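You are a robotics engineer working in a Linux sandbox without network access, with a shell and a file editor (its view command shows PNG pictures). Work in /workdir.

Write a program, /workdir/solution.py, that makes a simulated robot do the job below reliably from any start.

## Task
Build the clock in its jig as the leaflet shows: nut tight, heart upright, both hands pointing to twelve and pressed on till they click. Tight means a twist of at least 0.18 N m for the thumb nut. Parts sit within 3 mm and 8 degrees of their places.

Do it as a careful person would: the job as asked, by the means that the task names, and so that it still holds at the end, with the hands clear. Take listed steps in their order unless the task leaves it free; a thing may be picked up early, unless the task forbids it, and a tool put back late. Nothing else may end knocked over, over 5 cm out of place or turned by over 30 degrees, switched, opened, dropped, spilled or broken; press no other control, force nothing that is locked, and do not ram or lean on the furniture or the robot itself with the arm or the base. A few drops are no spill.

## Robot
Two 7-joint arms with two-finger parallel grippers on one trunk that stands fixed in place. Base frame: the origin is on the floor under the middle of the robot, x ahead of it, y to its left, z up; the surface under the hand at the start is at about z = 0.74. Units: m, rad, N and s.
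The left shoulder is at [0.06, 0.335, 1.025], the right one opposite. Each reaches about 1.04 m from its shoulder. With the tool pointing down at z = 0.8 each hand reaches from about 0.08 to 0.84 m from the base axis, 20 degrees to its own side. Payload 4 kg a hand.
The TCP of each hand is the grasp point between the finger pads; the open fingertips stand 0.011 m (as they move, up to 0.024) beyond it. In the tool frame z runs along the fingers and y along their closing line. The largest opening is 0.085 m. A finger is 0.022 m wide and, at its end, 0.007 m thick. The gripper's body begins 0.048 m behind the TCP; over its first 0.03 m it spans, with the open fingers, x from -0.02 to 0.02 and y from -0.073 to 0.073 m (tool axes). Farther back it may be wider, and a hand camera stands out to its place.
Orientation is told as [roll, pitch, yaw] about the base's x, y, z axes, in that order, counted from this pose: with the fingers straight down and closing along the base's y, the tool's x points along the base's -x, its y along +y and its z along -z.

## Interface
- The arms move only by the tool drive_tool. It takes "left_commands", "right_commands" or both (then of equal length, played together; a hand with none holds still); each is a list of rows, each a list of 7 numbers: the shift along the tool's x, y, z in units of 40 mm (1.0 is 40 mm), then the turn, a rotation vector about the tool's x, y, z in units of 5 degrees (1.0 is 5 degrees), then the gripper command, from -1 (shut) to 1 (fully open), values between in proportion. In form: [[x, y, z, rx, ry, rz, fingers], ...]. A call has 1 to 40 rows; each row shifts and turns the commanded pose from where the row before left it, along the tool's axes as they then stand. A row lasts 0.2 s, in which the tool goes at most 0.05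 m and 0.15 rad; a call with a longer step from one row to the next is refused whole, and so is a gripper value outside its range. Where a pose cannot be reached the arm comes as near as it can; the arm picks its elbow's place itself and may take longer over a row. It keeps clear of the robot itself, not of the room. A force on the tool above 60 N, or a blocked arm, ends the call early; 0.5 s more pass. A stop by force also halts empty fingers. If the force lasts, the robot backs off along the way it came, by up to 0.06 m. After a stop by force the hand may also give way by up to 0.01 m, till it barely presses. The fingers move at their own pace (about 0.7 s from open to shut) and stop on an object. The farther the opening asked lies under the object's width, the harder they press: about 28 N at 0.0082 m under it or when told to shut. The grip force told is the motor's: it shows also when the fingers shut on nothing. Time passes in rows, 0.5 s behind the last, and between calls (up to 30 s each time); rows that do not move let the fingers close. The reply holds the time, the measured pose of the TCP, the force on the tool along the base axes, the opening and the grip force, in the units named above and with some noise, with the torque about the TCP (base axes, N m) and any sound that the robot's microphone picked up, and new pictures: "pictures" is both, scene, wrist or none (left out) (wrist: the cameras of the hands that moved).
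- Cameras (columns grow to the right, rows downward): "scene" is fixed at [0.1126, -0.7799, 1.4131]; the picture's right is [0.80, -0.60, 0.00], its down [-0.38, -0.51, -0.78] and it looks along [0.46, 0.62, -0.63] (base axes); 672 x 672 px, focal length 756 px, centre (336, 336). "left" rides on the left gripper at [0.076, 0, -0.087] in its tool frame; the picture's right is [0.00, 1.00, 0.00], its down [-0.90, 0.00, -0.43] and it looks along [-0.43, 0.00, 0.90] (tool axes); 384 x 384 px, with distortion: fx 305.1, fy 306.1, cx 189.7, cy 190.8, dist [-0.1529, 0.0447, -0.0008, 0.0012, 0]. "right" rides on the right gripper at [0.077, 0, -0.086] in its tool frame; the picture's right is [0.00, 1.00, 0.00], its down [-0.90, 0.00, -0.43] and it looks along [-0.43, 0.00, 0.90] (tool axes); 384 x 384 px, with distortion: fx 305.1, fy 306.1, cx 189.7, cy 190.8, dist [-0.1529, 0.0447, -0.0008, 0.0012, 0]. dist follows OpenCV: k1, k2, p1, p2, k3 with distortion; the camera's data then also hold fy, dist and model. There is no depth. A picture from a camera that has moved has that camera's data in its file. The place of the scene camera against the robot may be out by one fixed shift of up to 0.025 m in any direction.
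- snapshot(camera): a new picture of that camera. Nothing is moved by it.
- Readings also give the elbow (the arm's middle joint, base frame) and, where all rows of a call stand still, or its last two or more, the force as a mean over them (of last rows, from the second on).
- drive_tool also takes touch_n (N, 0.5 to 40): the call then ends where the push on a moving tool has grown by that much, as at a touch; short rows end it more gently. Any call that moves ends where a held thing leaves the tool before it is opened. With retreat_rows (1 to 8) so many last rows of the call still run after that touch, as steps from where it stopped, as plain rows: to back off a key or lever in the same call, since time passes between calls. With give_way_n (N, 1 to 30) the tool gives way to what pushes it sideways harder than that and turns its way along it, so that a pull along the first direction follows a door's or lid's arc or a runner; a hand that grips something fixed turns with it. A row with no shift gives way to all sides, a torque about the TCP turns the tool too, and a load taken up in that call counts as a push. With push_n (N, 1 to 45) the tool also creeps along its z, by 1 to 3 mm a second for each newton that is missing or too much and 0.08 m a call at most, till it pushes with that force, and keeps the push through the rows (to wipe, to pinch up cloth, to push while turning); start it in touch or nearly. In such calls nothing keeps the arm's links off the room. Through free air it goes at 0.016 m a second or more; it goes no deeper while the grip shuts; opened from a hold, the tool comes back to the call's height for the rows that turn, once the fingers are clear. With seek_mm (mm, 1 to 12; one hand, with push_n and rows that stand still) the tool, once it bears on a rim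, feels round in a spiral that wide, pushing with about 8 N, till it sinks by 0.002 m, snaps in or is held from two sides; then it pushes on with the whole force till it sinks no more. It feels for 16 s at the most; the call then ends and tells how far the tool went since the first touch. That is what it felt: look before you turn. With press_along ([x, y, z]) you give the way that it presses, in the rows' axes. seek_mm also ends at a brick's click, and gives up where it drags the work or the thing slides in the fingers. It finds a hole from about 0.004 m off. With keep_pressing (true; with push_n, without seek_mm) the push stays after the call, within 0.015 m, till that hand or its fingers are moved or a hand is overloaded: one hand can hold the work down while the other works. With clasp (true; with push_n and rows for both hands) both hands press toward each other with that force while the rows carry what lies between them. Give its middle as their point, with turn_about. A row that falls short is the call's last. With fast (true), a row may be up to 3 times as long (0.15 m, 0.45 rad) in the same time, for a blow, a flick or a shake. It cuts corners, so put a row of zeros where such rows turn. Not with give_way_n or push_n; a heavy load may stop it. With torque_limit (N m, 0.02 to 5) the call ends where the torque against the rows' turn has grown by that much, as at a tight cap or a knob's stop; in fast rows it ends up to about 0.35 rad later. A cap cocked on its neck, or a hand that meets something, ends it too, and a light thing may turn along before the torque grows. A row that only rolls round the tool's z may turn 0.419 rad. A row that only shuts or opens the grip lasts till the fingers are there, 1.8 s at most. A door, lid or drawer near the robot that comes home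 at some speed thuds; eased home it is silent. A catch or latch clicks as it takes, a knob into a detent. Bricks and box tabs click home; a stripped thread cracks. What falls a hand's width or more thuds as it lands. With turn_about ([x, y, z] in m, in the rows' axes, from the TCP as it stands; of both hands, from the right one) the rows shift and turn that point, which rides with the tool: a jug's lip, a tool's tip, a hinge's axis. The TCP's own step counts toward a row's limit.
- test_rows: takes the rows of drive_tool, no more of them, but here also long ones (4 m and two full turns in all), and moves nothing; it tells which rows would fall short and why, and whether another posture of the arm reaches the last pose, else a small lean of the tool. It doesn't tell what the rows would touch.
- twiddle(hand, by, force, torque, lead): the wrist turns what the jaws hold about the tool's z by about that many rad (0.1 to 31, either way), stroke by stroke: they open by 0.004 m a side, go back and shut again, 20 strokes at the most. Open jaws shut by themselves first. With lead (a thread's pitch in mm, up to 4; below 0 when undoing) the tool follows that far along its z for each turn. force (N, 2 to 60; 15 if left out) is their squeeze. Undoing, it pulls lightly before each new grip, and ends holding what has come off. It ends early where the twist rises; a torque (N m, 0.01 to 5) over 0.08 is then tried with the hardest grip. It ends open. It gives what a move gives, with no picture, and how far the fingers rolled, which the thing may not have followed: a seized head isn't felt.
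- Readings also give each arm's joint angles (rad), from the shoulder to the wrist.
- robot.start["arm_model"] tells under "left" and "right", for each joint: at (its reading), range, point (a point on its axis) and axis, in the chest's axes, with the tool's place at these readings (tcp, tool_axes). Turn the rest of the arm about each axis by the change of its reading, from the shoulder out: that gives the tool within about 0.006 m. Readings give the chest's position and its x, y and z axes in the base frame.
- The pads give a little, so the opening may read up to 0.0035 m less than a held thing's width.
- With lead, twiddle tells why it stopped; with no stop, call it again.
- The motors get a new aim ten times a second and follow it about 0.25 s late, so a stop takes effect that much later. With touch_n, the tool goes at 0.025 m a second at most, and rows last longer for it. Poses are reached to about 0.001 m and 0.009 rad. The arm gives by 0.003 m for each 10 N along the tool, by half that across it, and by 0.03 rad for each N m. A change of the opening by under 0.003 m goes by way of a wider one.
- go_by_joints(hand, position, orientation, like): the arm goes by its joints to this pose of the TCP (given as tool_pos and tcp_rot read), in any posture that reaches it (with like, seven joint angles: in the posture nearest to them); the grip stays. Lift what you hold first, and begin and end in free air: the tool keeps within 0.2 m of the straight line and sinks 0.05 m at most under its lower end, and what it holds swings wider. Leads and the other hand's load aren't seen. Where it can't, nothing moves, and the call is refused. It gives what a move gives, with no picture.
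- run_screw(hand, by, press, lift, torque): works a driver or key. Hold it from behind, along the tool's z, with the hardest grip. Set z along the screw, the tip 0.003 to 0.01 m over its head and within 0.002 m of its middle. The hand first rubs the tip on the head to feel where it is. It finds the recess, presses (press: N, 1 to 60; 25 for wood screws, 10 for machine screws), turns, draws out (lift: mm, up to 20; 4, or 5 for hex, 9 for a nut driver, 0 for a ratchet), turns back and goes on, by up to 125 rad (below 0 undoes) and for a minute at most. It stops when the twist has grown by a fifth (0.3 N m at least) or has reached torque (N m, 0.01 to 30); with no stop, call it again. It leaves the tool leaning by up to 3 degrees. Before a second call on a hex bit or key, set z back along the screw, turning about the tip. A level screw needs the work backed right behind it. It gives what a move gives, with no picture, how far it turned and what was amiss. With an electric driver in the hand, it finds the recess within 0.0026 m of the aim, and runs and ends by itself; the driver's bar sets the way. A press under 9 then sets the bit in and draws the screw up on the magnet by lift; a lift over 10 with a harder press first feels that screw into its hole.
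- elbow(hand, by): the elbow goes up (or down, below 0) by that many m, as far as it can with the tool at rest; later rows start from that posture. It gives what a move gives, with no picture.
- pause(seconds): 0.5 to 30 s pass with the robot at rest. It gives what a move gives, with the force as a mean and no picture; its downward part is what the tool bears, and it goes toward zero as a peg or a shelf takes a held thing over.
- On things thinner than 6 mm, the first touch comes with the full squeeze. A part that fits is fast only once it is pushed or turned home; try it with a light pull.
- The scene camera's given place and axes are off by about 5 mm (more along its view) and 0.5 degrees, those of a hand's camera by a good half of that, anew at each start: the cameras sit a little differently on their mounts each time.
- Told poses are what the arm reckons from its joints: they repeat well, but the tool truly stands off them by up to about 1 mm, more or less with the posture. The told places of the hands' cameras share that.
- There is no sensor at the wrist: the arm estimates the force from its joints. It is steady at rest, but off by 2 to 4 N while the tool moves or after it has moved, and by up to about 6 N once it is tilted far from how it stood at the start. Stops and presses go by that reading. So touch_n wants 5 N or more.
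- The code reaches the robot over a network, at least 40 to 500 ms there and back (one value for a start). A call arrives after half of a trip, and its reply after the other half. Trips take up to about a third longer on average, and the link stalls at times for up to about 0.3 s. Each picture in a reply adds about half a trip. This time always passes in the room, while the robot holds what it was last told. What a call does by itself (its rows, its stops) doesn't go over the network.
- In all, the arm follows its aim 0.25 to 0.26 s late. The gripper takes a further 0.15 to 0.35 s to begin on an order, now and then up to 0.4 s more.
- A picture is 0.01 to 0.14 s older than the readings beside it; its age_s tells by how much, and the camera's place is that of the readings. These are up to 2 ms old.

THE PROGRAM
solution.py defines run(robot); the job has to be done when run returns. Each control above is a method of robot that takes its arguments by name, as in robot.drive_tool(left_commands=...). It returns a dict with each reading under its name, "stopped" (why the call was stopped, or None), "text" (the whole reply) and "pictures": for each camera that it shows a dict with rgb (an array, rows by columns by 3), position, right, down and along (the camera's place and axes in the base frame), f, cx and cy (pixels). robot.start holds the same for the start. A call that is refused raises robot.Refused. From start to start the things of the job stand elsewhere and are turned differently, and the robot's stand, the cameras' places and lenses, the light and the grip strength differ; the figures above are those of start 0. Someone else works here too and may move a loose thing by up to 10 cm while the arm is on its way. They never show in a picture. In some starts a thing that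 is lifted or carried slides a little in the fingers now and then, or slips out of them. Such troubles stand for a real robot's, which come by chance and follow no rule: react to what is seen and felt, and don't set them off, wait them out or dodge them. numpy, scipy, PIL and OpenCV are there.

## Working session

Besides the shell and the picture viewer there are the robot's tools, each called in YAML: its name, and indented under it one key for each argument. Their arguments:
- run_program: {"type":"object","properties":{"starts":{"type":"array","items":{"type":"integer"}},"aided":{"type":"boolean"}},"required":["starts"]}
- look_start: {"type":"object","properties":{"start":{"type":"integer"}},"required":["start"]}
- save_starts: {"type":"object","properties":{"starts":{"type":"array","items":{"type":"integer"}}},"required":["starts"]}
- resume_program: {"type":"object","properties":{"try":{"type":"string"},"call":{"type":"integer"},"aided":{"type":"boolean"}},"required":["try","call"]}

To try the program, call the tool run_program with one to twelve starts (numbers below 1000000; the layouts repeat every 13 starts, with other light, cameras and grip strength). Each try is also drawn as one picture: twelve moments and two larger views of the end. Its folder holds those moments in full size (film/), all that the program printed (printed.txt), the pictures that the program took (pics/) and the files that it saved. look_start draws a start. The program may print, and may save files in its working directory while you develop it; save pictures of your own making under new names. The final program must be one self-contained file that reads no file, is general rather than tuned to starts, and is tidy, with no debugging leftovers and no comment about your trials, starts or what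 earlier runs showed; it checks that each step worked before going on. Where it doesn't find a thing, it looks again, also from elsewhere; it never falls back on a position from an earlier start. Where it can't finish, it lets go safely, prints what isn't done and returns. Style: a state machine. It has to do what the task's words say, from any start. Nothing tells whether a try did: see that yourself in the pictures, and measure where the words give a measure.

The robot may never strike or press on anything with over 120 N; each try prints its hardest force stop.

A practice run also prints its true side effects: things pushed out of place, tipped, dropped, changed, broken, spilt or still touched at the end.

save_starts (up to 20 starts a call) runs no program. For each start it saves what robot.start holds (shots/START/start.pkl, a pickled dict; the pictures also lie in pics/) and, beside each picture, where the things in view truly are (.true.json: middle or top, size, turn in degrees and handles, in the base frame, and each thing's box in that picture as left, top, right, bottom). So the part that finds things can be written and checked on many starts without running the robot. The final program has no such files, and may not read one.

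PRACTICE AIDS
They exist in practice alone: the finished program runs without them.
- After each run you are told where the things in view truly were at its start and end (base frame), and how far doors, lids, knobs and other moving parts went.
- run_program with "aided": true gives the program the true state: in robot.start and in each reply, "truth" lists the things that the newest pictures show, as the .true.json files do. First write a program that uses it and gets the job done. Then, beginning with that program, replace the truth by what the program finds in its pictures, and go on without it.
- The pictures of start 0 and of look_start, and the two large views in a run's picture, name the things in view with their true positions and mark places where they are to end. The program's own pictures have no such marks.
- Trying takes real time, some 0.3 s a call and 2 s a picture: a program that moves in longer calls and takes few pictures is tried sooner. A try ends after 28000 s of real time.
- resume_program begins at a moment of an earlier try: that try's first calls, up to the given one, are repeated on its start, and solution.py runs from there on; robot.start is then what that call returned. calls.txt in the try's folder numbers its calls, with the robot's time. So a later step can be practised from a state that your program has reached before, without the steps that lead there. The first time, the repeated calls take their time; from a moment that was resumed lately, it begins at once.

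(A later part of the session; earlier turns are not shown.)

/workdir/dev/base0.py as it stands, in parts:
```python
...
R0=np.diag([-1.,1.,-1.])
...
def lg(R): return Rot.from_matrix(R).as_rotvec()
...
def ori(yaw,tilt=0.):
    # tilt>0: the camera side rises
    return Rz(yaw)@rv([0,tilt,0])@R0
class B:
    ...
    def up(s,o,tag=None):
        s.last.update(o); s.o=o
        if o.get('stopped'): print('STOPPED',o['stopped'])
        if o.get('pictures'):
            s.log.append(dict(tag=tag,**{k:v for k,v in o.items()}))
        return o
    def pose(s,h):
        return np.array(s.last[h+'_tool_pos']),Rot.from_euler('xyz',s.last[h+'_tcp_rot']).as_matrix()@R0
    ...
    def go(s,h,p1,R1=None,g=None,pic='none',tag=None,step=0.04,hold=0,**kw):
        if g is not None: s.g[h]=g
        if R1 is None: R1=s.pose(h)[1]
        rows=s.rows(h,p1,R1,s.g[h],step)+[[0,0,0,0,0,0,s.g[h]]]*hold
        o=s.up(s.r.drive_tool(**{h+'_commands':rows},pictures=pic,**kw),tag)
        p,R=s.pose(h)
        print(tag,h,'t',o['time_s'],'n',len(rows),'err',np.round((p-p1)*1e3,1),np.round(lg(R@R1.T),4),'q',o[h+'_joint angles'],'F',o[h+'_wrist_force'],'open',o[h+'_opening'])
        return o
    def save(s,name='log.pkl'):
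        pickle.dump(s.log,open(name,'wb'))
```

```bash
cd /workdir; ls runs/003_start0 runs/003_start0/pics | head -20; head -32 runs/003_start0/printed.txt | cut -c1-200; head -5 runs/003_start0/calls.txt | cut -c1-300
cat > dev/sheet.py <<'EOF'
import sys,pickle,cv2,numpy as np
def sheet(ims,cols,name='v/a.png',scale=1):
    ims=list(ims)
    while len(ims)%cols: ims.append(ims[0]*0)
    S=np.vstack([np.hstack(ims[k:k+cols]) for k in range(0,len(ims),cols)])
    if scale!=1: S=cv2.resize(S,None,fx=scale,fy=scale,interpolation=cv2.INTER_CUBIC if scale>1 else cv2.INTER_AREA)
    cv2.imwrite(name,S[...,::-1])
EOF
python3 -c "
import sys; sys.path.insert(0,'dev')
from sheet import *
L=pickle.load(open('runs/003_start0/log.pkl','rb'))
print([(i,l['tag']) for i,l in enumerate(L)])
sheet([L[i]['pictures']['right']['rgb'] for i in [1,3,6,7,10,11,14,16,17,18,20,21]],4)
sheet([L[i]['pictures']['right']['rgb'] for i in [22,23,24,25,26,27,28,32]],4,'v/b.png')
"
```

```text
runs/003_start0:
calls.txt
film
film.png
log.pkl
pics
printed.txt
solution.py

runs/003_start0/pics:
000_left.json
000_left.png
000_right.json
000_right.png
000_scene.json
000_scene.png
007_right.json
007_right.png
008_right.json
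008_right.png
a right t 2.7 n 10 err [-0.4  0.1 -0.7] [-0.0053  0.0011 -0.0037] q [-0.255, 0.398, -0.468, 1.56, 0.192, 1.229, 1.497] F [-0.5, 1.4, 0.7] open 0.0851
time_s: 2.7
left_tool_pos: [0.4285, 0.1678, 1.0816]
left_tcp_rot: [0.0, 0.0, 0.002]
left_wrist_force: [-0.7, 0.1, -0.7]
left_wrist_torque: [-0.02, -0.13, -0.14]
left_opening: 0.0851
left_grip_force: 0.0
left_joint angles: [-0.077, 0.279, -0.658, 1.478, 0.171, 1.442, 2.555]
left_elbow: [0.1719, 0.345, 1.43]
right_tool_pos: [0.4996, -0.2999, 0.9993]
right_tcp_rot: [-0.002, -0.005, -1.4]
right_wrist_force: [-0.5, 1.4, 0.7]
right_wrist_torque: [-0.28, -0.07, 0.0]
right_opening: 0.0851
right_grip_force: 0.0
right_joint angles: [-0.255, 0.398, -0.468, 1.56, 0.192, 1.229, 1.497]
right_elbow: [0.2142, -0.3761, 1.414]
right joints allow a turn about the tool's z of: [5.76, -2.443]
chest position: [0.0001, -0.0, 1.0248]
chest axes: [[1.0, 0.0, 0.0], [0.0, 1.0, 0.0], [0.0, 0.0, 1.0]]
a2 right t 3.6 n 1 err [ 0.6 -0.8  0.6] [0.0049 0.0009 0.0003] q [-0.267, 0.4, -0.471, 1.555, 0.182, 1.23, 1.513] F [-0.2, 1.1, 1.0] open 0.0851
a3 right t 4.6 n 1 err [-0.2  1.2  0.4] [ 0.0012 -0.0069  0.0003] q [-0.26, 0.393, -0.469, 1.566, 0.187, 1.222, 1.503] F [0.4, -0.2, 1.6] open 0.0851
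[0.4998, -0.299, 1.0002] [0.007, 0.0, -1.396] 5.8
[0.4998, -0.299, 1.0002] [0.007, 0.0, -1.396] 7.0
dial right t 8.9 n 6 err [-0.4 -1.1  0.2] [-0.      0.003   0.0068] q [-0.513, 0.485, -0.361, 1.808, 0.215, 0.89, 1.634] F [-0.6, 1.7, 1.1] open 0.0851
dial right t 11.4 n 8 err [0.3 0.  0.9] [-0.0015 -0.001  -0.0007] q [-1.061, 0.454, -0.456, 2.025, -0.386, 0.679, 1.737] F [2.4, 0.0, -0.9] open 0.0851
dial right t 13.7 n 7 err [ 0.3 -0.2 -0.2] [-0.     -0.0047 -0.0036] q [-0.749, 0.222, -0.326, 2.382, -0.658, 0.187, 1.066] F [2.5, -0.3, 1.1] open 0.0851
dial right t 16.6 n 7 err [-0.2  0.2 -0. ] [-0.005   0.004   0.0018] q [0.962, 0.422, 1.162, 2.328, -0.374, 0.307, -0.347] F [-1.2, 1.6, 1.5] open 0.0851
dial right t 19.1 n 8 err [-0.1  0.2 -0.7] [ 0.005  -0.002  -0.0018] q [0.419, 0.653, 1.082, 1.843, -0.665, 1.065, -0.644] F [-1.8, 0.5, 0.8] open 0.0851
dial right t 22.8 n 13 err [-0.6  0.1  0.6] [ 0.0018  0.0053 -0.0008] q [-0.866, 0.552, -0.546, 2.447, -0.466, -0.211, 0.918] F [0.9, 0.3, 1.6] open 0.0851
dial right t 25.0 n 5 err [ 0.3 -0.2 -0.3] [-0.003  -0.003   0.0004] q [-0.065, 0.534, 0.297, 1.948, -0.234, 0.688, 0.503] F [0.1, 1.2, -0.3] open 0.0851
1 2.7 s drive_tool
2 3.6 s drive_tool
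3 4.6 s drive_tool
4 5.8 s drive_tool
5 7.0 s drive_tool
[(0, 'start'), (1, 'dial'), (2, 'dial'), (3, 'dial'), (4, 'dial'), (5, 'dial'), (6, 'dial'), (7, 'dial'), (8, 'dial'), (9, 'jig'), (10, 'jig'), (11, 'jig'), (12, 'jig'), (13, 'jig'), (14, 'jig'), (15, 'jig'), (16, 'jig'), (17, 'mov'), (18, 'mov'), (19, 'mov'), (20, 'mov'), (21, 'mov'), (22, 'heart'), (23, 'heart'), (24, 'minute'), (25, 'minute'), (26, 'minute'), (27, 'pegs'), (28, 'pegs'), (29, 'grip'), (30, 'grip'), (31, 'grip'), (32, 'grip'), (33, 'grip'), (34, 'grip')]
```

View /workdir/v/a.png

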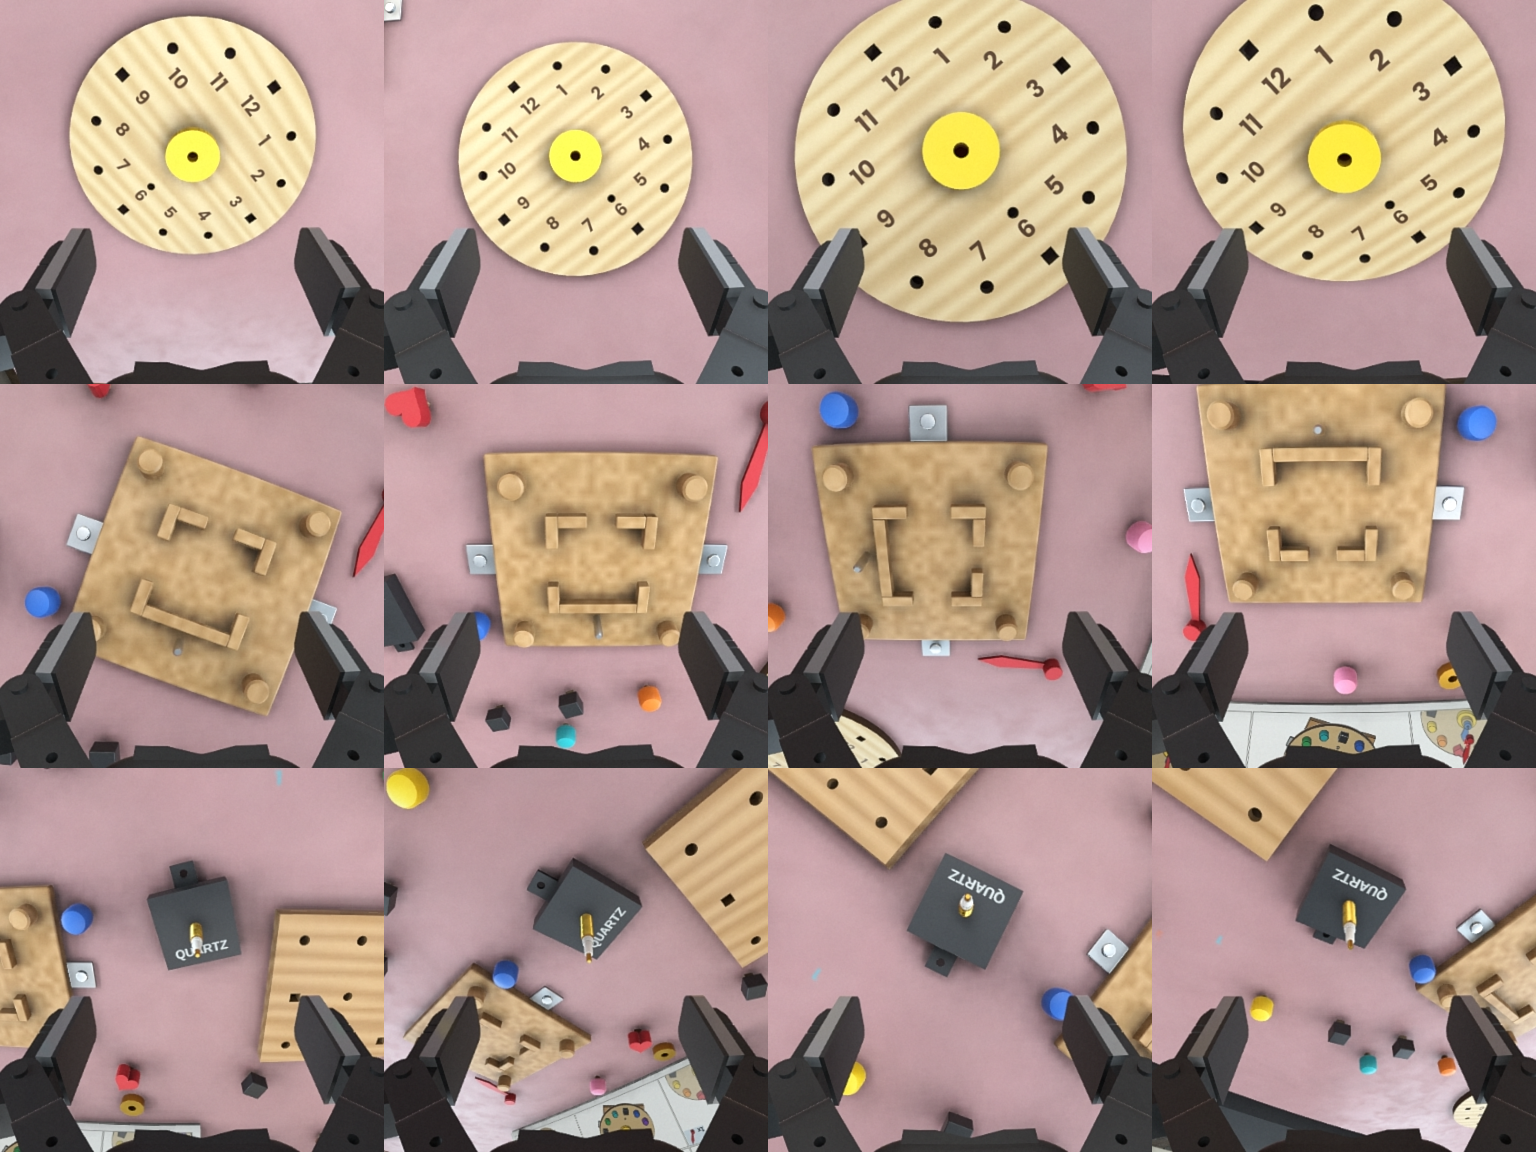

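View /workdir/v/b.png

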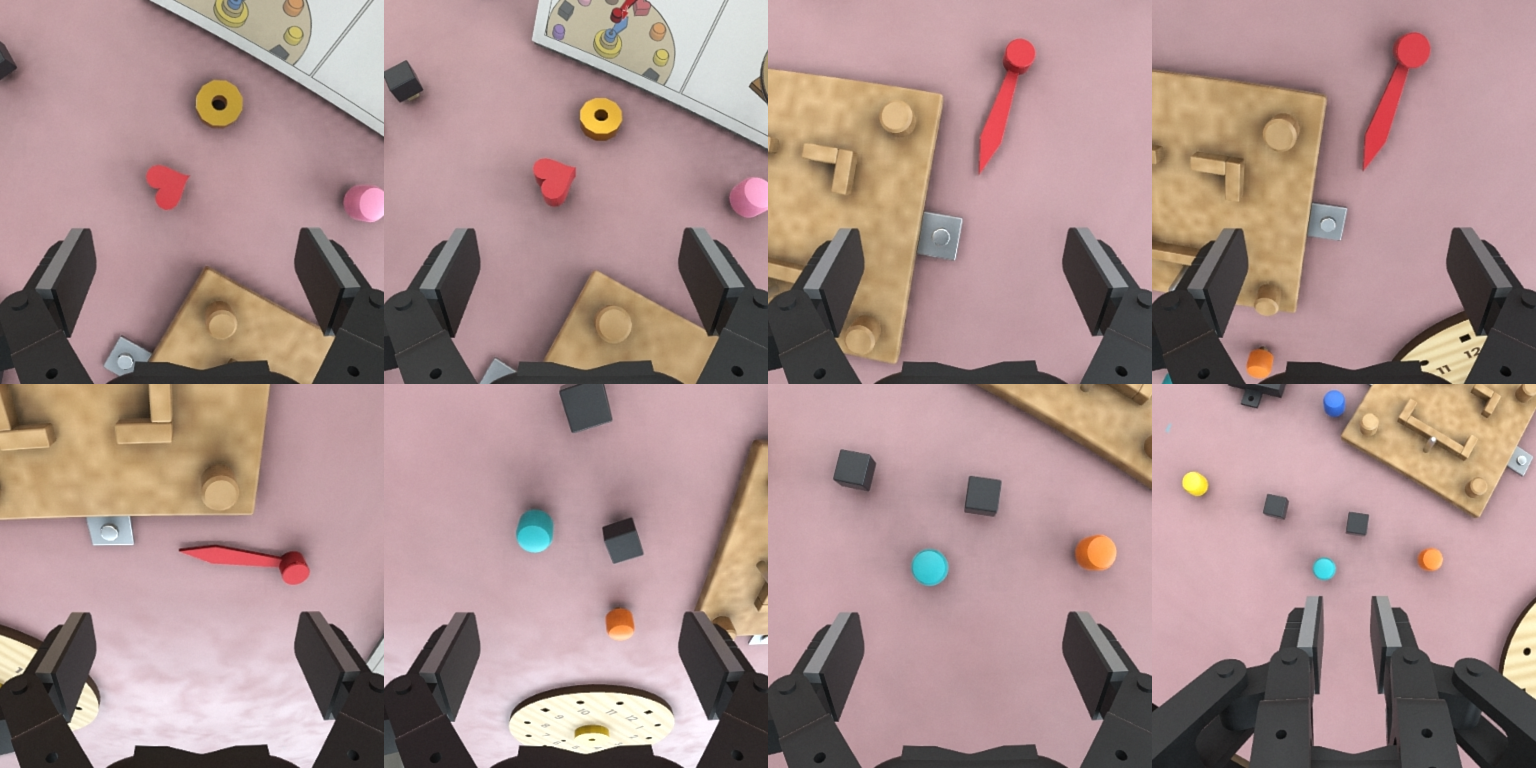

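```bash
cd /workdir; cat > dev/cam.py <<'EOF'
import numpy as np, cv2, pickle, math
from scipy.spatial.transform import Rotation as Rot
from scipy.optimize import least_squares
def rv(v): return Rot.from_rotvec(v).as_matrix()
class V:
    def __init__(s,p,corr=np.zeros(6)):
        s.rgb=p['rgb']; s.p=p
        R=np.array([p['right'],p['down'],p['along']],float).T
        u,_,vt=np.linalg.svd(R); s.R0=u@vt; s.t0=np.array(p['position'],float)
        s.f=np.array([p['f'],p.get('fy',p['f'])]); s.c=np.array([p['cx'],p['cy']]); s.d=np.array(p.get('dist',[0]*5),float)
        s.set(corr)
    def set(s,c):
        s.t=s.t0+s.R0@c[:3]; s.R=s.R0@rv(c[3:6]); return s
    def proj(s,P):
        Q=(np.asarray(P)-s.t)@s.R
        x,y=Q[...,0]/Q[...,2],Q[...,1]/Q[...,2]
        k1,k2,p1,p2,k3=s.d; r=x*x+y*y; g=1+r*(k1+r*(k2+r*k3))
        return np.stack([x*g+2*p1*x*y+p2*(r+2*x*x),y*g+p1*(r+2*y*y)+2*p2*x*y],-1)*s.f+s.c
    def ray(s,uv):
        uv=np.asarray(uv,float); K=np.array([[s.f[0],0,s.c[0]],[0,s.f[1],s.c[1]],[0,0,1]])
        n=cv2.undistortPointsIter(uv.reshape(-1,1,2),K,s.d,None,None,(3,30,1e-9)).reshape(uv.shape)
        return np.concatenate([n,np.ones(n.shape[:-1]+(1,))],-1)@s.R.T
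    def on(s,uv,z):
        r=s.ray(uv); return s.t+r*((z-s.t[2])/r[...,2])[...,None]
    def ortho(s,c,z,half,res,yaw=0):
        g=np.arange(-half,half,res)+res/2
        X,Y=np.meshgrid(-g,-g,indexing='ij')   # up=+x, left=+y
        co,si=math.cos(yaw),math.sin(yaw)
        P=np.stack([c[0]+co*X-si*Y,c[1]+si*X+co*Y,X*0+z],-1)
        uv=s.proj(P).astype(np.float32)
        return cv2.remap(s.rgb,uv[...,0],uv[...,1],cv2.INTER_CUBIC)
EOF
cat > dev/ba.py <<'EOF'
import sys; sys.path.insert(0,'dev')
from cam import *
L=pickle.load(open('runs/003_start0/log.pkl','rb'))
obs=[]
C=np.array([0.47,-0.441]); 
def model(x):
    cx,cy,yaw,z,r,rp,zh=x
    a=yaw-np.arange(12)*np.pi/6
    P=np.c_[cx+r*np.cos(a),cy+r*np.sin(a),a*0+z]
    return np.vstack([P,[cx-rp*np.cos(yaw),cy-rp*np.sin(yaw),z],[cx,cy,zh]])
x0=np.array([*C,math.radians(41),0.748,0.082,0.048,0.759])
Vs=[V(L[i]['pictures']['right']) for i in range(1,9)]
for k,v in enumerate(Vs):
    g=v.rgb[...,0].astype(float)
    n,lab,st,ce=cv2.connectedComponentsWithStats((g<70).astype(np.uint8))
    pts=[]
    for i in range(1,n):
        if 15<st[i,4]<400 and st[i,4]>0.42*st[i,2]*st[i,3]:
            m=cv2.dilate((lab==i).astype(np.uint8),np.ones((5,5)))>0
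            ring=(cv2.dilate(m.astype(np.uint8),np.ones((3,3)))>0)&~m
            bg=np.median(g[ring]); w=np.clip((bg*0.85-g)/(bg*0.85-70),0,1)*m
            Y,X=np.mgrid[:384,:384]
            if g[ring].min()>150 and st[i,0]>2 and st[i,1]>2 and st[i,0]+st[i,2]<382: pts.append([(w*X).sum()/w.sum(),(w*Y).sum()/w.sum(),w.sum()])
    pts=np.array(pts); uv=v.proj(model(x0))
    for j,u in enumerate(uv):
        d=np.linalg.norm(pts[:,:2]-u,axis=1)
        if d.min()<14: obs.append((k,j,*pts[d.argmin()]))
obs=np.array(obs); print(len(obs))
def res(x,mode):
    P=model(x[6:13]); out=[]
    for k,v in enumerate(Vs):
        o=obs[obs[:,0]==k]; v.set(x[:6])
        out.append(v.proj(P[o[:,1].astype(int)])-o[:,2:4]+(x[13:15] if mode else 0))
    return np.r_[np.vstack(out).ravel(),x[13:15]*1e-3]
for mode in (0,1):
    r=least_squares(res,np.r_[np.zeros(6),x0,0,0],args=(mode,),x_scale='jac')
    print(np.round(r.x,5),np.std(r.fun)); print(np.round(np.sqrt(np.diag(np.linalg.inv(r.jac.T@r.jac)))*np.std(r.fun),5))
    e=r.fun[:-2].reshape(-1,2)
    for k in range(8): print(k,np.round(e[obs[:,0]==k].mean(0),2),np.round(e[obs[:,0]==k].std(0),2))
    if mode==0: np.save('dev/c0r.npy',r.x[:6])
EOF
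python3 dev/ba.py
```

```text
106
[-0.00279  0.00396 -0.00407 -0.00404  0.0054   0.00249  0.46999 -0.44207
  0.712    0.74937  0.08     0.04603  0.75868  0.       0.     ] 0.14519532321320494
[7.0000000e-05 8.0000000e-05 1.9000000e-04 3.0000000e-04 3.3000000e-04
 1.5200000e-03 2.0000000e-05 2.0000000e-05 1.5300000e-03 5.0000000e-05
 7.0000000e-05 6.0000000e-05 4.7000000e-04 1.4519532e+02 1.4519532e+02]
0 [ 0.18 -0.03] [0.06 0.06]
1 [-0.07  0.03] [0.06 0.05]
2 [0.06 0.18] [0.07 0.06]
3 [-0.16 -0.18] [0.08 0.05]
4 [0.08 0.05] [0.07 0.05]
5 [-0.14 -0.01] [0.05 0.08]
6 [ 0.26 -0.08] [0.06 0.08]
7 [-0.21  0.04] [0.07 0.06]
[-0.00283  0.00393 -0.00404 -0.00171  0.00224  0.00362  0.46999 -0.44206
  0.71066  0.74937  0.08001  0.04603  0.75861 -0.99378 -0.76555] 0.1403394776288664
[7.0000e-05 8.0000e-05 1.8000e-04 1.0500e-03 1.0600e-03 1.5100e-03
 2.0000e-05 2.0000e-05 1.5300e-03 5.0000e-05 7.0000e-05 6.0000e-05
 4.6000e-04 3.1928e-01 3.3847e-01]
0 [ 0.18 -0.04] [0.07 0.07]
1 [-0.07  0.02] [0.05 0.06]
2 [0.05 0.17] [0.07 0.04]
3 [-0.17 -0.18] [0.08 0.04]
4 [0.07 0.05] [0.05 0.05]
5 [-0.11  0.01] [0.04 0.05]
6 [ 0.26 -0.07] [0.05 0.06]
7 [-0.2   0.04] [0.03 0.08]
```

```bash
cd /workdir; cat > dev/e2.py <<'EOF'
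def run(robot):
    b=B(robot); d=math.radians
    h='right'
    b.go(h,[0.5,-0.3,0.95],ori(d(-100)),tag='a')
    b.go(h,[0.64,-0.36,0.85],ori(d(-170)),tag='a')
    def rel(row,n=1,**kw):
        p,R=b.pose(h); t=b.last['time_s']
        o=b.up(robot.drive_tool(right_commands=[row]*n,**kw)); p1,R1=b.pose(h)
        print(np.round(np.array(row[:3])*40*n,2),np.round(R.T@(p1-p)*1e3-np.array(row[:3])*40*n,1),np.round(lg(R.T@R1)*1e3),np.round(p1*1e3,1),o[h+'_tcp_rot'],round(o['time_s']-t,1))
        return o
    for s in [0.2,0.5,1,2,4,10]:
        for k in range(6):
            rel([s/40*(-1)**k,0,0,0,0,0,1])
    print('touch_n')
    for k in range(6): rel([5/40*(-1)**k,0,0,0,0,0,1],touch_n=8)
    for g in [-1,-0.5,0,0.5,1]:
        b.go(h,[0.64,-0.36,0.775],ori(d(-170)),g=g,hold=4,pic='wrist',tag='grip')
        o=b.go(h,[0.64,-0.36,0.745],touch_n=6,step=0.002,tag='touch',pic='wrist')
        o=b.up(robot.pause(seconds=0.5)); print(g,o['right_opening'],o['right_tool_pos'],o['right_wrist_force'])
        b.go(h,[0.64,-0.36,0.775])
    print(o['text'][:0]); print([k for k in o])
    print(robot.test_rows(right_commands=[[-10,0,0,0,0,0,1],[0,0,0,0,0,40,1]]))
    b.save()
EOF
cat dev/base0.py dev/e2.py > solution.py
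cat > dev/o1.py <<'EOF'
import sys; sys.path.insert(0,'dev')
from cam import *
from sheet import sheet
L=pickle.load(open('runs/003_start0/log.pkl','rb')); c=np.load('dev/c0r.npy')
def grid(im,half,res,step=0.01):
    im=im.copy(); n=im.shape[0]
    for k in range(-20,21):
        p=int(round(n/2+k*step/res-.5))
        if 0<=p<n:
            im[p,::4]=(0,0,255) if k%5 else (255,0,0); im[::4,p]=(0,0,255) if k%5 else (255,0,0)
    return im
Vs=[V(L[i]['pictures']['right'],c) for i in range(9,17)]
out=[]
for z in (0.7495,0.7575):
    out.append(grid(np.median([v.ortho([0.639,-0.166],z,0.095,0.00025) for v in Vs],0).astype(np.uint8),0.095,0.00025))
sheet(out,2)
EOF
python3 dev/o1.py
```

```text
(no output)
```

run_program:
  starts: [0]

```text
start 0: the program ran to its end; ended at 84 s after 65 calls; force stops 0; side effects: none; picture: runs/004_start0/film.png
truly, at the start (base frame, m): clock movement middle [0.561, -0.002, 0.771], turned 104.0 degrees; clock dial middle [0.47, -0.441, 0.749], turned -49.0 degrees; round peg middle [0.562, -0.085, 0.752], turned -36.0 degrees; heart peg middle [0.72, -0.066, 0.751], turned 53.0 degrees; round peg middle [0.434, -0.01, 0.752], turned 89.0 degrees; round peg middle [0.764, -0.164, 0.752], turned 92.0 degrees; square peg middle [0.452, -0.089, 0.751], turned 17.0 degrees; round peg middle [0.426, -0.154, 0.752], turned -28.0 degrees; round peg middle [0.481, -0.232, 0.752], turned 155.0 degrees; square peg middle [0.729, 0.058, 0.751], turned 152.0 degrees; round peg middle [0.84, 0.157, 0.752], turned 34.0 degrees; square peg middle [0.475, -0.159, 0.751], turned 112.0 degrees; round peg middle [0.463, 0.131, 0.752], turned -82.0 degrees; round peg middle [0.471, 0.217, 0.752], turned 50.0 degrees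; thumb nut middle [0.771, -0.066, 0.744], turned -46.0 degrees; hour hand middle [0.862, 0.073, 0.745], turned -119.0 degrees
truly, at the end (base frame, m): clock movement middle [0.561, -0.002, 0.771], turned 104.0 degrees; clock dial middle [0.47, -0.441, 0.749], turned -49.0 degrees; round peg middle [0.562, -0.085, 0.752], turned -36.0 degrees; heart peg middle [0.72, -0.066, 0.751], turned 53.0 degrees; round peg middle [0.434, -0.01, 0.752], turned 89.0 degrees; round peg middle [0.764, -0.164, 0.752], turned 92.0 degrees; square peg middle [0.452, -0.089, 0.751], turned 17.0 degrees; round peg middle [0.426, -0.154, 0.752], turned -28.0 degrees; round peg middle [0.481, -0.232, 0.752], turned 155.0 degrees; square peg middle [0.729, 0.058, 0.751], turned 152.0 degrees; round peg middle [0.84, 0.157, 0.752], turned 34.0 degrees; square peg middle [0.475, -0.159, 0.751], turned 112.0 degrees; round peg middle [0.463, 0.131, 0.752], turned -82.0 degrees; round peg middle [0.471, 0.217, 0.752], turned 50.0 degrees; thumb nut middle [0.771, -0.066, 0.744], turned -46.0 degrees; hour hand middle [0.862, 0.073, 0.745], turned -119.0 degrees
 0.0428
0 0.0428 [0.64, -0.3601, 0.7621] [-0.3, 0.4, -0.1]
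None right t 67.5 n 1 err [-0.3  0.8 -0.9] [0. 0. 0.] q [-0.059, 0.922, -0.014, 1.323, 0.016, 0.897, 0.211] F [1.7, -1.3, 2.3] open 0.0428
grip right t 69.3 n 5 err [ 0.3 -0.9  0.4] [ 0.0061 -0.006   0.0031] q [-0.07, 0.916, -0.021, 1.328, 0.014, 0.892, 0.227] F [-1.2, 0.8, 0.9] open 0.064
STOPPED stopped in row 12 (right hand): the force on the tool changed by as much as was asked; the commanded pose now lies on the row's line, as far along as the tool got
touch right t 72.7 n 16 err [-0.2 -0.6 12.7] [-0.0023  0.0016 -0.    ] q [-0.068, 0.944, -0.019, 1.335, 0.016, 0.859, 0.225] F [0.3, 1.0, 2.8] open 0.064
0.5 0.064 [0.6399, -0.3609, 0.7578] [0.3, 1.2, 2.4]
None right t 75.0 n 1 err [ 0.3  0.2 -0.6] [-0.0004  0.002   0.    ] q [-0.068, 0.92, -0.021, 1.325, 0.016, 0.895, 0.223] F [0.6, 1.6, 0.4] open 0.064
grip right t 76.8 n 5 err [0.7 0.1 0.6] [ 0.0035 -0.0024  0.0031] q [-0.068, 0.918, -0.021, 1.323, 0.016, 0.897, 0.223] F [0.4, 0.8, -0.2] open 0.0847
STOPPED stopped in row 16 (right hand): the force on the tool changed by as much as was asked; the commanded pose now lies on the row's line, as far along as the tool got
touch right t 80.8 n 16 err [ 0.5 -0.1  6.1] [-0.0038  0.0044  0.001 ] q [-0.061, 0.96, -0.016, 1.326, 0.019, 0.857, 0.218] F [-0.5, -0.1, 3.6] open 0.0851
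1 0.0851 [0.6406, -0.36, 0.7511] [0.0, -0.2, 3.1]
None right t 83.2 n 1 err [-0.2  0.2 -0.8] [0. 0. 0.] q [-0.061, 0.922, -0.016, 1.321, 0.019, 0.901, 0.218] F [-0.4, -0.9, 1.8] open 0.0847

['stopped', 'text', 'time_s', 'left_tool_pos', 'left_tcp_rot', 'left_wrist_force', 'left_mean force', 'left_wrist_torque', 'left_opening', 'left_grip_force', 'left_joint angles', 'left_elbow', 'right_tool_pos', 'right_tcp_rot', 'right_wrist_force', 'right_mean force', 'right_wrist_torque', 'right_opening', 'right_grip_force', 'right_joint angles', 'right_elbow', 'chest position', 'chest axes', 'pictures']
{'stopped': None, 'text': 'right hand would fall short: row 1, 2 (row 1: joint 4 at its end (1 is at the shoulder); short by 0.029 m and 0.0 rad; no clear posture reaches the last pose from here; it does with the tool turned by [-0.157, 0.209, 0.0] rad about the base axes)', 'right hand would fall short': 'row 1, 2 (row 1: joint 4 at its end (1 is at the shoulder); short by 0.029 m and 0.0 rad; no clear posture reaches the last pose from here; it does with the tool turned by [-0.157, 0.209, 0.0] rad about the base axes)', 'pictures': {}}
```

View /workdir/v/a.png

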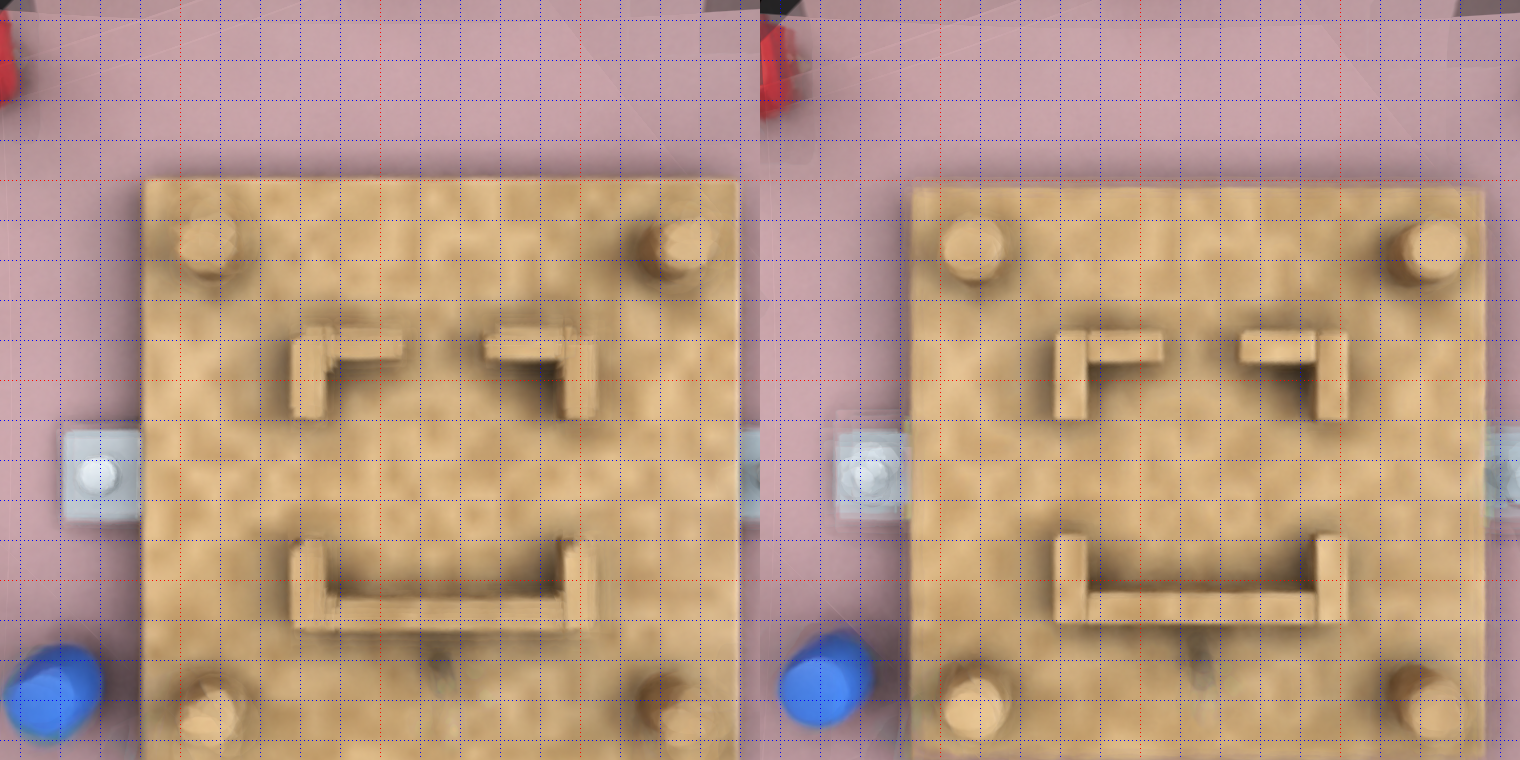

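```bash
cd /workdir; sed -n 3,44p runs/004_start0/printed.txt | cut -c1-130 | awk 'NR%6!=0 && NR%6!=5'; grep -E '^(-1|-0.5|0|0.5|1) ' runs/004_start0/printed.txt
```

```text
[0.2 0.  0. ] [-0.9 -0.1  0.5] [-0.  0. -1.] [ 640.6 -360.6  850.4] [0.002, -0.002, -2.964] 1.0
[-0.2  0.   0. ] [0.2 0.  0. ] [0. 0. 0.] [ 640.6 -360.6  850.4] [0.002, -0.002, -2.964] 1.0
[0.2 0.  0. ] [-0.2 -0.   0.1] [0. 0. 0.] [ 640.6 -360.6  850.3] [0.002, -0.002, -2.964] 0.9
[-0.2  0.   0. ] [ 0.2  0.1 -0.1] [0. 0. 0.] [ 640.6 -360.7  850.4] [0.002, -0.002, -2.964] 1.0
[0.5 0.  0. ] [-0.5  0.   0. ] [0. 0. 0.] [ 640.6 -360.6  850.4] [0.002, -0.002, -2.964] 1.0
[-0.5  0.   0. ] [0.5 0.  0. ] [0. 0. 0.] [ 640.6 -360.6  850.4] [0.002, -0.002, -2.964] 1.0
[0.5 0.  0. ] [-0.5  0.   0. ] [0. 0. 0.] [ 640.6 -360.6  850.4] [0.002, -0.002, -2.964] 1.0
[-0.5  0.   0. ] [0.5 0.  0. ] [0. 0. 0.] [ 640.6 -360.6  850.4] [0.002, -0.002, -2.964] 0.9
[1. 0. 0.] [-0.3 -0.3 -0. ] [0. 0. 0.] [ 641.2 -360.2  850.4] [0.002, -0.002, -2.964] 0.9
[-1.  0.  0.] [ 0.8  0.4 -0.2] [0. 0. 0.] [ 641.1 -360.6  850.6] [0.002, -0.002, -2.964] 1.0
[1. 0. 0.] [-1.  0.  0.] [0. 0. 0.] [ 641.1 -360.6  850.6] [0.002, -0.002, -2.964] 1.0
[-1.  0.  0.] [1.  0.1 0. ] [0. 0. 0.] [ 641.1 -360.7  850.6] [0.002, -0.002, -2.964] 0.9
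[2. 0. 0.] [-0.8 -0.1 -0. ] [-0. -1. -0.] [ 642.3 -360.3  850.6] [0.002, -0.003, -2.964] 1.0
[-2.  0.  0.] [ 0.1  0.1 -0.9] [0. 1. 0.] [ 640.4 -360.7  851.5] [0.002, -0.002, -2.964] 0.9
[2. 0. 0.] [ 0.  -0.   0.3] [-0. -1. -0.] [ 642.4 -360.3  851.2] [0.002, -0.003, -2.964] 1.0
[-2.  0.  0.] [-0.2  0.   0.7] [0. 1. 0.] [ 640.2 -360.7  850.5] [0.002, -0.002, -2.964] 1.0
[4. 0. 0.] [-0.4  0.  -0.8] [-0. -1. -0.] [ 644.  -360.2  851.3] [0.002, -0.003, -2.964] 1.0
[-4.  0.  0.] [ 0.4 -0.2  0.8] [0. 1. 0.] [ 640.4 -360.6  850.5] [0.002, -0.002, -2.964] 1.0
[4. 0. 0.] [-0.4  0.4 -1. ] [0. 0. 0.] [ 644.  -360.4  851.5] [0.002, -0.002, -2.964] 0.9
[-4.  0.  0.] [ 0.7 -0.6  0.7] [0. 0. 0.] [ 640.6 -360.4  850.8] [0.002, -0.002, -2.964] 1.0
[10.  0.  0.] [-0.8 -0.9  0.8] [-0. -1. -0.] [ 649.9 -358.7  850.1] [0.002, -0.003, -2.964] 1.0
[-10.   0.   0.] [ 0.4 -0.2 -0.7] [0. 1. 0.] [ 640.4 -360.2  850.8] [0.002, -0.002, -2.964] 1.0
[10.  0.  0.] [0.3 0.5 0.2] [-0. -1. -0.] [ 650.6 -358.9  850.6] [0.002, -0.003, -2.964] 1.0
[-10.   0.   0.] [-0.2  0.4  0. ] [0. 1. 0.] [ 640.6 -361.1  850.6] [0.002, -0.002, -2.964] 0.9
touch_n
[5. 0. 0.] [ 0.1 -0.  -0.7] [0. 0. 0.] [ 645.4 -359.9  851.5] [0.002, -0.002, -2.964] 0.9
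[-5.  0.  0.] [ 0.6 -0.3  0.4] [0. 0. 0.] [ 641.  -360.4  851.1] [0.002, -0.002, -2.964] 1.0
[5. 0. 0.] [-0.6  0.3 -0.1] [0. 0. 0.] [ 645.4 -359.9  851.2] [0.002, -0.002, -2.964] 1.0
-1 0.0 [0.6403, -0.3602, 0.7637] [0.8, 1.1, 0.3]
-0.5 0.0207 [0.6404, -0.36, 0.7639] [-0.3, 1.0, 1.8]
0 0.0428 [0.64, -0.3601, 0.7621] [-0.3, 0.4, -0.1]
0.5 0.064 [0.6399, -0.3609, 0.7578] [0.3, 1.2, 2.4]
1 0.0851 [0.6406, -0.36, 0.7511] [0.0, -0.2, 3.1]
```

```bash
cd /workdir; cat > dev/e3.py <<'EOF'
def run(robot):
    b=B(robot); d=math.radians
    b.up(robot.start,'start')
    T={}
    for t in robot.start['truth']['things'] if isinstance(robot.start['truth'],dict) else robot.start['truth']:
        T[tuple(t['centre'])]=t
    S={'left':np.array([.06,.335,1.025]),'right':np.array([.06,-.335,1.025])}
    sg={'left':1,'right':-1}; Y={'left':0.,'right':0.}; TI={'left':0.,'right':0.}
    def goto(h,p,yaw,tilt,pic='none',tag=None):
        p0,Rc=b.pose(h); y0,t0=Y[h],TI[h]
        n=max(2,math.ceil(np.linalg.norm(p-p0)/0.04),math.ceil((abs(yaw-y0)+abs(tilt-t0))/0.13))
        rows=[]; pc=p0
        for i in range(1,n+1):
            pn=p0+(p-p0)*i/n; Rn=ori(y0+(yaw-y0)*i/n,t0+(tilt-t0)*i/n)
            rows.append([float(x) for x in [*(Rc.T@(pn-pc)/0.04),*(lg(Rc.T@Rn)/d(5)),1]]); pc,Rc=pn,Rn
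        rows.append([0,0,0,0,0,0,1])
        while len(rows)>40:
            b.up(robot.drive_tool(**{h+'_commands':rows[:35]})); rows=rows[35:]
        o=b.up(robot.drive_tool(**{h+'_commands':rows},pictures=pic),tag); Y[h],TI[h]=yaw,tilt
        e=np.linalg.norm(b.pose(h)[0]-p)
        if e>0.003: print('short',h,tag,e,o[h+'_joint angles'])
    def pose(h,c,rel,tilt,dist):
        c=np.array(c,float); az=math.atan2(*(c-S[h])[1::-1])
        yaw=az+sg[h]*math.pi+d(rel)
        R=ori(yaw,d(tilt))
        ax=np.array([-0.43,0,0.9])
        p=c-R@(np.array([0.077,0,-0.086])+ax*dist)
        return p,yaw,d(tilt),np.linalg.norm(p-R[:,2]*0.31-S[h])
    def look(h,c,rel,tilt,dist,tag):
        for k in range(8):
            p,yaw,ti,r=pose(h,c,rel*(1-k/7),tilt+3*k,dist)
            if r<0.72: break
        goto(h,p,yaw,ti,'wrist',tag)
    def park(h): goto(h,np.array([0.35,sg[h]*0.5,1.05]),sg[h]*math.pi,0)
    park('left')
    for h,pts in [('right',[(0.45,-0.5),(0.72,-0.5),(0.70,-0.15),(0.45,-0.15)]),('left',[(0.45,0.45),(0.75,0.45),(0.72,0.15),(0.45,0.15)])]:
        for x,y in pts: look(h,[x,y,0.74],0,25.5,0.40,'survey')
        for c,t in sorted(T.items(),key=lambda k:k[0][1]*sg[h]):
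            if (c[1]>0)!=(h=='left'): continue
            if t['name']=='clock dial':
                for rel,ti,di in [(0,25,.24),(90,10,.22),(-90,10,.22),(0,-5,.17)]: look(h,c,rel,ti,di,t)
            elif t['name']=='round peg' and not t['tilt']:
                look(h,c,0,25.5,0.2,t)
            else:
                look(h,c,0,25.5,0.19,t)
                look(h,c,0,55 if c[0]>0.6 else -5,0.2,t)
                if t['tilt']:
                    look(h,c,50,45,0.19,t);look(h,c,-50,45,0.19,t)
        p=b.pose(h)[0]; goto(h,np.array([min(p[0],0.55),p[1],1.0]),Y[h],0)
        park(h)
    b.save()
EOF
cat dev/base0.py dev/e3.py > solution.py
```

```text
(no output)
```

run_program:
  starts: [7,8,10,11]
  aided: true

```text
start 7: the program crashed; ended at 56 s after 20 calls; force stops 0; side effects: none; picture: runs/005_start7/film.png
truly, at the start (base frame, m): clock movement middle [0.555, -0.001, 0.771], turned -86.0 degrees; clock dial middle [0.415, -0.404, 0.749], turned 156.0 degrees; round peg middle [0.858, 0.125, 0.752], turned 68.0 degrees; heart peg middle [0.444, 0.072, 0.751], turned -63.0 degrees; round peg middle [0.736, -0.118, 0.752], turned -73.0 degrees; round peg middle [0.34, 0.019, 0.752], turned 147.0 degrees; square peg middle [0.649, -0.085, 0.749], turned -92.0 degrees; round peg middle [0.491, -0.175, 0.752], turned 40.0 degrees; round peg middle [0.736, 0.152, 0.752], turned -23.0 degrees; square peg middle [0.754, 0.199, 0.751], turned -153.0 degrees; round peg middle [0.581, 0.255, 0.752], turned -180.0 degrees; square peg middle [0.628, 0.022, 0.751], turned -13.0 degrees; round peg middle [0.748, -0.04, 0.752], turned 36.0 degrees; round peg middle [0.451, 0.23, 0.752], turned -44.0 degrees; thumb nut middle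 [0.614, -0.335, 0.744], turned 30.0 degrees; hour hand middle [0.503, -0.097, 0.745], turned 148.0 degrees
truly, at the end (base frame, m): clock movement middle [0.496, 0.009, 0.771], turned -84.0 degrees; clock dial middle [0.415, -0.404, 0.749], turned 156.0 degrees; round peg middle [0.858, 0.125, 0.752], turned 68.0 degrees; heart peg middle [0.444, 0.072, 0.751], turned -63.0 degrees; round peg middle [0.736, -0.118, 0.752], turned -73.0 degrees; round peg middle [0.34, 0.019, 0.752], turned 147.0 degrees; square peg middle [0.649, -0.085, 0.749], turned -92.0 degrees; round peg middle [0.491, -0.175, 0.752], turned 40.0 degrees; round peg middle [0.736, 0.152, 0.752], turned -23.0 degrees; square peg middle [0.754, 0.199, 0.751], turned -153.0 degrees; round peg middle [0.581, 0.255, 0.752], turned -180.0 degrees; square peg middle [0.628, 0.022, 0.751], turned -13.0 degrees; round peg middle [0.748, -0.04, 0.752], turned 36.0 degrees; round peg middle [0.451, 0.23, 0.752], turned -44.0 degrees; thumb nut middle [0.614, -0.335, 0.744], turned 30.0 degrees; hour hand middle [0.503, -0.097, 0.745], turned 148.0 degrees
short right {'name': 'clock dial', 'centre': [0.415, -0.404, 0.749], 'size': [0.2, 0.2, 0.019], 'yaw': 156.0, 'tilt': 0, 'foot_top_z': [0.74, 0.759]} 0.18680145116027252 [-0.836, 1.819, -1.497, 2.529, 2.745, 1.758, -1.497]
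Traceback (most recent call last):
  File "solution.py", line 82, in run
    for rel,ti,di in [(0,25,.24),(90,10,.22),(-90,10,.22),(0,-5,.17)]: look(h,c,rel,ti,di,t)
                                                                       ~~~~^^^^^^^^^^^^^^^^^
  File "solution.py", line 74, in look
    goto(h,p,yaw,ti,'wrist',tag)
    ~~~~^^^^^^^^^^^^^^^^^^^^^^^^
  File "solution.py", line 60, in goto
    o=b.up(robot.drive_tool(**{h+'_commands':rows},pictures=pic),tag); Y[h],TI[h]=yaw,tilt
           ~~~~~~~~~~~~~~~~^^^^^^^^^^^^^^^^^^^^^^^^^^^^^^^^^^^^^
Refused: row 1 steps farther than a row can; nothing moved

start 8: the program ran to its end; ended at 109 s after 42 calls; force stops 0; side effects: none; picture: runs/005_start8/film.png
truly, at the start (base frame, m): clock movement middle [0.497, -0.082, 0.771], turned -175.0 degrees; clock dial middle [0.675, -0.525, 0.749], turned 79.0 degrees; round peg middle [0.408, -0.07, 0.752], turned 133.0 degrees; heart peg middle [0.409, 0.036, 0.751], turned 46.0 degrees; round peg middle [0.634, 0.233, 0.752], turned -33.0 degrees; round peg middle [0.64, -0.11, 0.752], turned 114.0 degrees; square peg middle [0.822, 0.004, 0.751], turned 64.0 degrees; round peg middle [0.536, -0.15, 0.752], turned -176.0 degrees; round peg middle [0.582, -0.089, 0.752], turned -95.0 degrees; square peg middle [0.642, -0.151, 0.751], turned -158.0 degrees; round peg middle [0.527, 0.224, 0.752], turned 128.0 degrees; square peg middle [0.504, 0.126, 0.751], turned 47.0 degrees; round peg middle [0.716, -0.098, 0.752], turned 58.0 degrees; round peg middle [0.624, -0.086, 0.75], turned 147.0 degrees; thumb nut middle [0.698, -0.168, 0.744], turned 23.0 degrees; hour hand middle [0.773, -0.351, 0.745], turned -166.0 degrees
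truly, at the end (base frame, m): clock movement middle [0.497, -0.082, 0.771], turned -175.0 degrees; clock dial middle [0.675, -0.525, 0.749], turned 79.0 degrees; round peg middle [0.634, 0.233, 0.752], turned -33.0 degrees; round peg middle [0.64, -0.11, 0.752], turned 114.0 degrees; square peg middle [0.822, 0.004, 0.751], turned 64.0 degrees; round peg middle [0.536, -0.15, 0.752], turned -176.0 degrees; round peg middle [0.554, -0.046, 0.752], turned 161.0 degrees; square peg middle [0.642, -0.151, 0.751], turned -158.0 degrees; round peg middle [0.527, 0.224, 0.752], turned 128.0 degrees; round peg middle [0.716, -0.098, 0.752], turned 58.0 degrees; round peg middle [0.624, -0.086, 0.75], turned 147.0 degrees; thumb nut middle [0.698, -0.168, 0.744], turned 23.0 degrees; hour hand middle [0.773, -0.351, 0.745], turned -166.0 degrees; minute hand middle [0.472, -0.22, 0.746], turned 159.0 degrees

start 10: the program ran to its end; ended at 105 s after 41 calls; force stops 0; side effects: none; picture: runs/005_start10/film.png
truly, at the start (base frame, m): clock movement middle [0.538, -0.049, 0.771], turned 71.0 degrees; clock dial middle [0.569, -0.53, 0.749], turned -95.0 degrees; round peg middle [0.772, 0.173, 0.752], turned 177.0 degrees; heart peg middle [0.439, 0.149, 0.751], turned 32.0 degrees; round peg middle [0.493, -0.126, 0.752], turned 98.0 degrees; round peg middle [0.662, -0.019, 0.752], turned 175.0 degrees; square peg middle [0.726, 0.111, 0.751], turned 48.0 degrees; round peg middle [0.727, -0.039, 0.752], turned -63.0 degrees; round peg middle [0.447, -0.05, 0.752], turned 5.0 degrees; square peg middle [0.666, 0.029, 0.749], turned -168.0 degrees; round peg middle [0.753, 0.249, 0.752], turned 44.0 degrees; square peg middle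 [0.811, 0.221, 0.751], turned -40.0 degrees; round peg middle [0.481, 0.102, 0.752], turned 117.0 degrees; round peg middle [0.732, 0.158, 0.752], turned 7.0 degrees; thumb nut middle [0.567, 0.281, 0.744], turned 5.0 degrees; hour hand middle [0.874, 0.105, 0.745], turned -57.0 degrees
truly, at the end (base frame, m): clock movement middle [0.538, -0.049, 0.771], turned 71.0 degrees; clock dial middle [0.569, -0.53, 0.749], turned -95.0 degrees; round peg middle [0.772, 0.173, 0.752], turned 177.0 degrees; heart peg middle [0.439, 0.149, 0.751], turned 32.0 degrees; round peg middle [0.493, -0.126, 0.752], turned 98.0 degrees; round peg middle [0.662, -0.019, 0.752], turned 175.0 degrees; square peg middle [0.726, 0.111, 0.751], turned 48.0 degrees; round peg middle [0.727, -0.039, 0.752], turned -63.0 degrees; round peg middle [0.447, -0.05, 0.752], turned 5.0 degrees; square peg middle [0.666, 0.029, 0.749], turned -168.0 degrees; round peg middle [0.753, 0.249, 0.752], turned 44.0 degrees; square peg middle [0.811, 0.221, 0.751], turned -40.0 degrees; round peg middle [0.481, 0.102, 0.752], turned 117.0 degrees; round peg middle [0.732, 0.158, 0.752], turned 7.0 degrees; thumb nut middle [0.567, 0.281, 0.744], turned 5.0 degrees; hour hand middle [0.874, 0.105, 0.745], turned -57.0 degrees

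start 11: the program ran to its end; ended at 130 s after 45 calls; force stops 0; side effects: none; picture: runs/005_start11/film.png
truly, at the start (base frame, m): clock movement middle [0.666, 0.22, 0.771], turned 7.0 degrees; clock dial middle [0.514, -0.549, 0.749], turned 69.0 degrees; round peg middle [0.813, -0.043, 0.752], turned 10.0 degrees; heart peg middle [0.865, 0.058, 0.751], turned -78.0 degrees; round peg middle [0.678, -0.101, 0.752], turned 150.0 degrees; round peg middle [0.702, -0.154, 0.752], turned -137.0 degrees; square peg middle [0.725, -0.064, 0.751], turned -4.0 degrees; round peg middle [0.653, -0.163, 0.752], turned -1.0 degrees; round peg middle [0.667, 0.168, 0.752], turned -58.0 degrees; square peg middle [0.767, -0.161, 0.751], turned 160.0 degrees; round peg middle [0.757, 0.101, 0.752], turned -22.0 degrees; square peg middle [0.355, 0.055, 0.751], turned -71.0 degrees; round peg middle [0.765, 0.12, 0.75], turned -175.0 degrees; round peg middle [0.444, 0.156, 0.752], turned -67.0 degrees; thumb nut middle [0.611, -0.118, 0.744], turned -152.0 degrees; hour hand middle [0.771, -0.216, 0.745], turned 134.0 degrees
truly, at the end (base frame, m): clock movement middle [0.666, 0.22, 0.771], turned 7.0 degrees; clock dial middle [0.514, -0.549, 0.749], turned 69.0 degrees; round peg middle [0.813, -0.043, 0.752], turned 10.0 degrees; heart peg middle [0.865, 0.058, 0.751], turned -78.0 degrees; round peg middle [0.702, -0.154, 0.752], turned -137.0 degrees; round peg middle [0.653, -0.163, 0.752], turned -1.0 degrees; round peg middle [0.667, 0.168, 0.752], turned -58.0 degrees; square peg middle [0.767, -0.161, 0.751], turned 160.0 degrees; round peg middle [0.757, 0.101, 0.752], turned -22.0 degrees; square peg middle [0.425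, 0.102, 0.749], turned -59.0 degrees; round peg middle [0.765, 0.12, 0.75], turned -175.0 degrees; round peg middle [0.444, 0.156, 0.752], turned -67.0 degrees; thumb nut middle [0.611, -0.118, 0.744], turned -152.0 degrees; hour hand middle [0.771, -0.216, 0.745], turned 134.0 degrees; minute hand middle [0.712, -0.396, 0.746], turned -62.0 degrees
```

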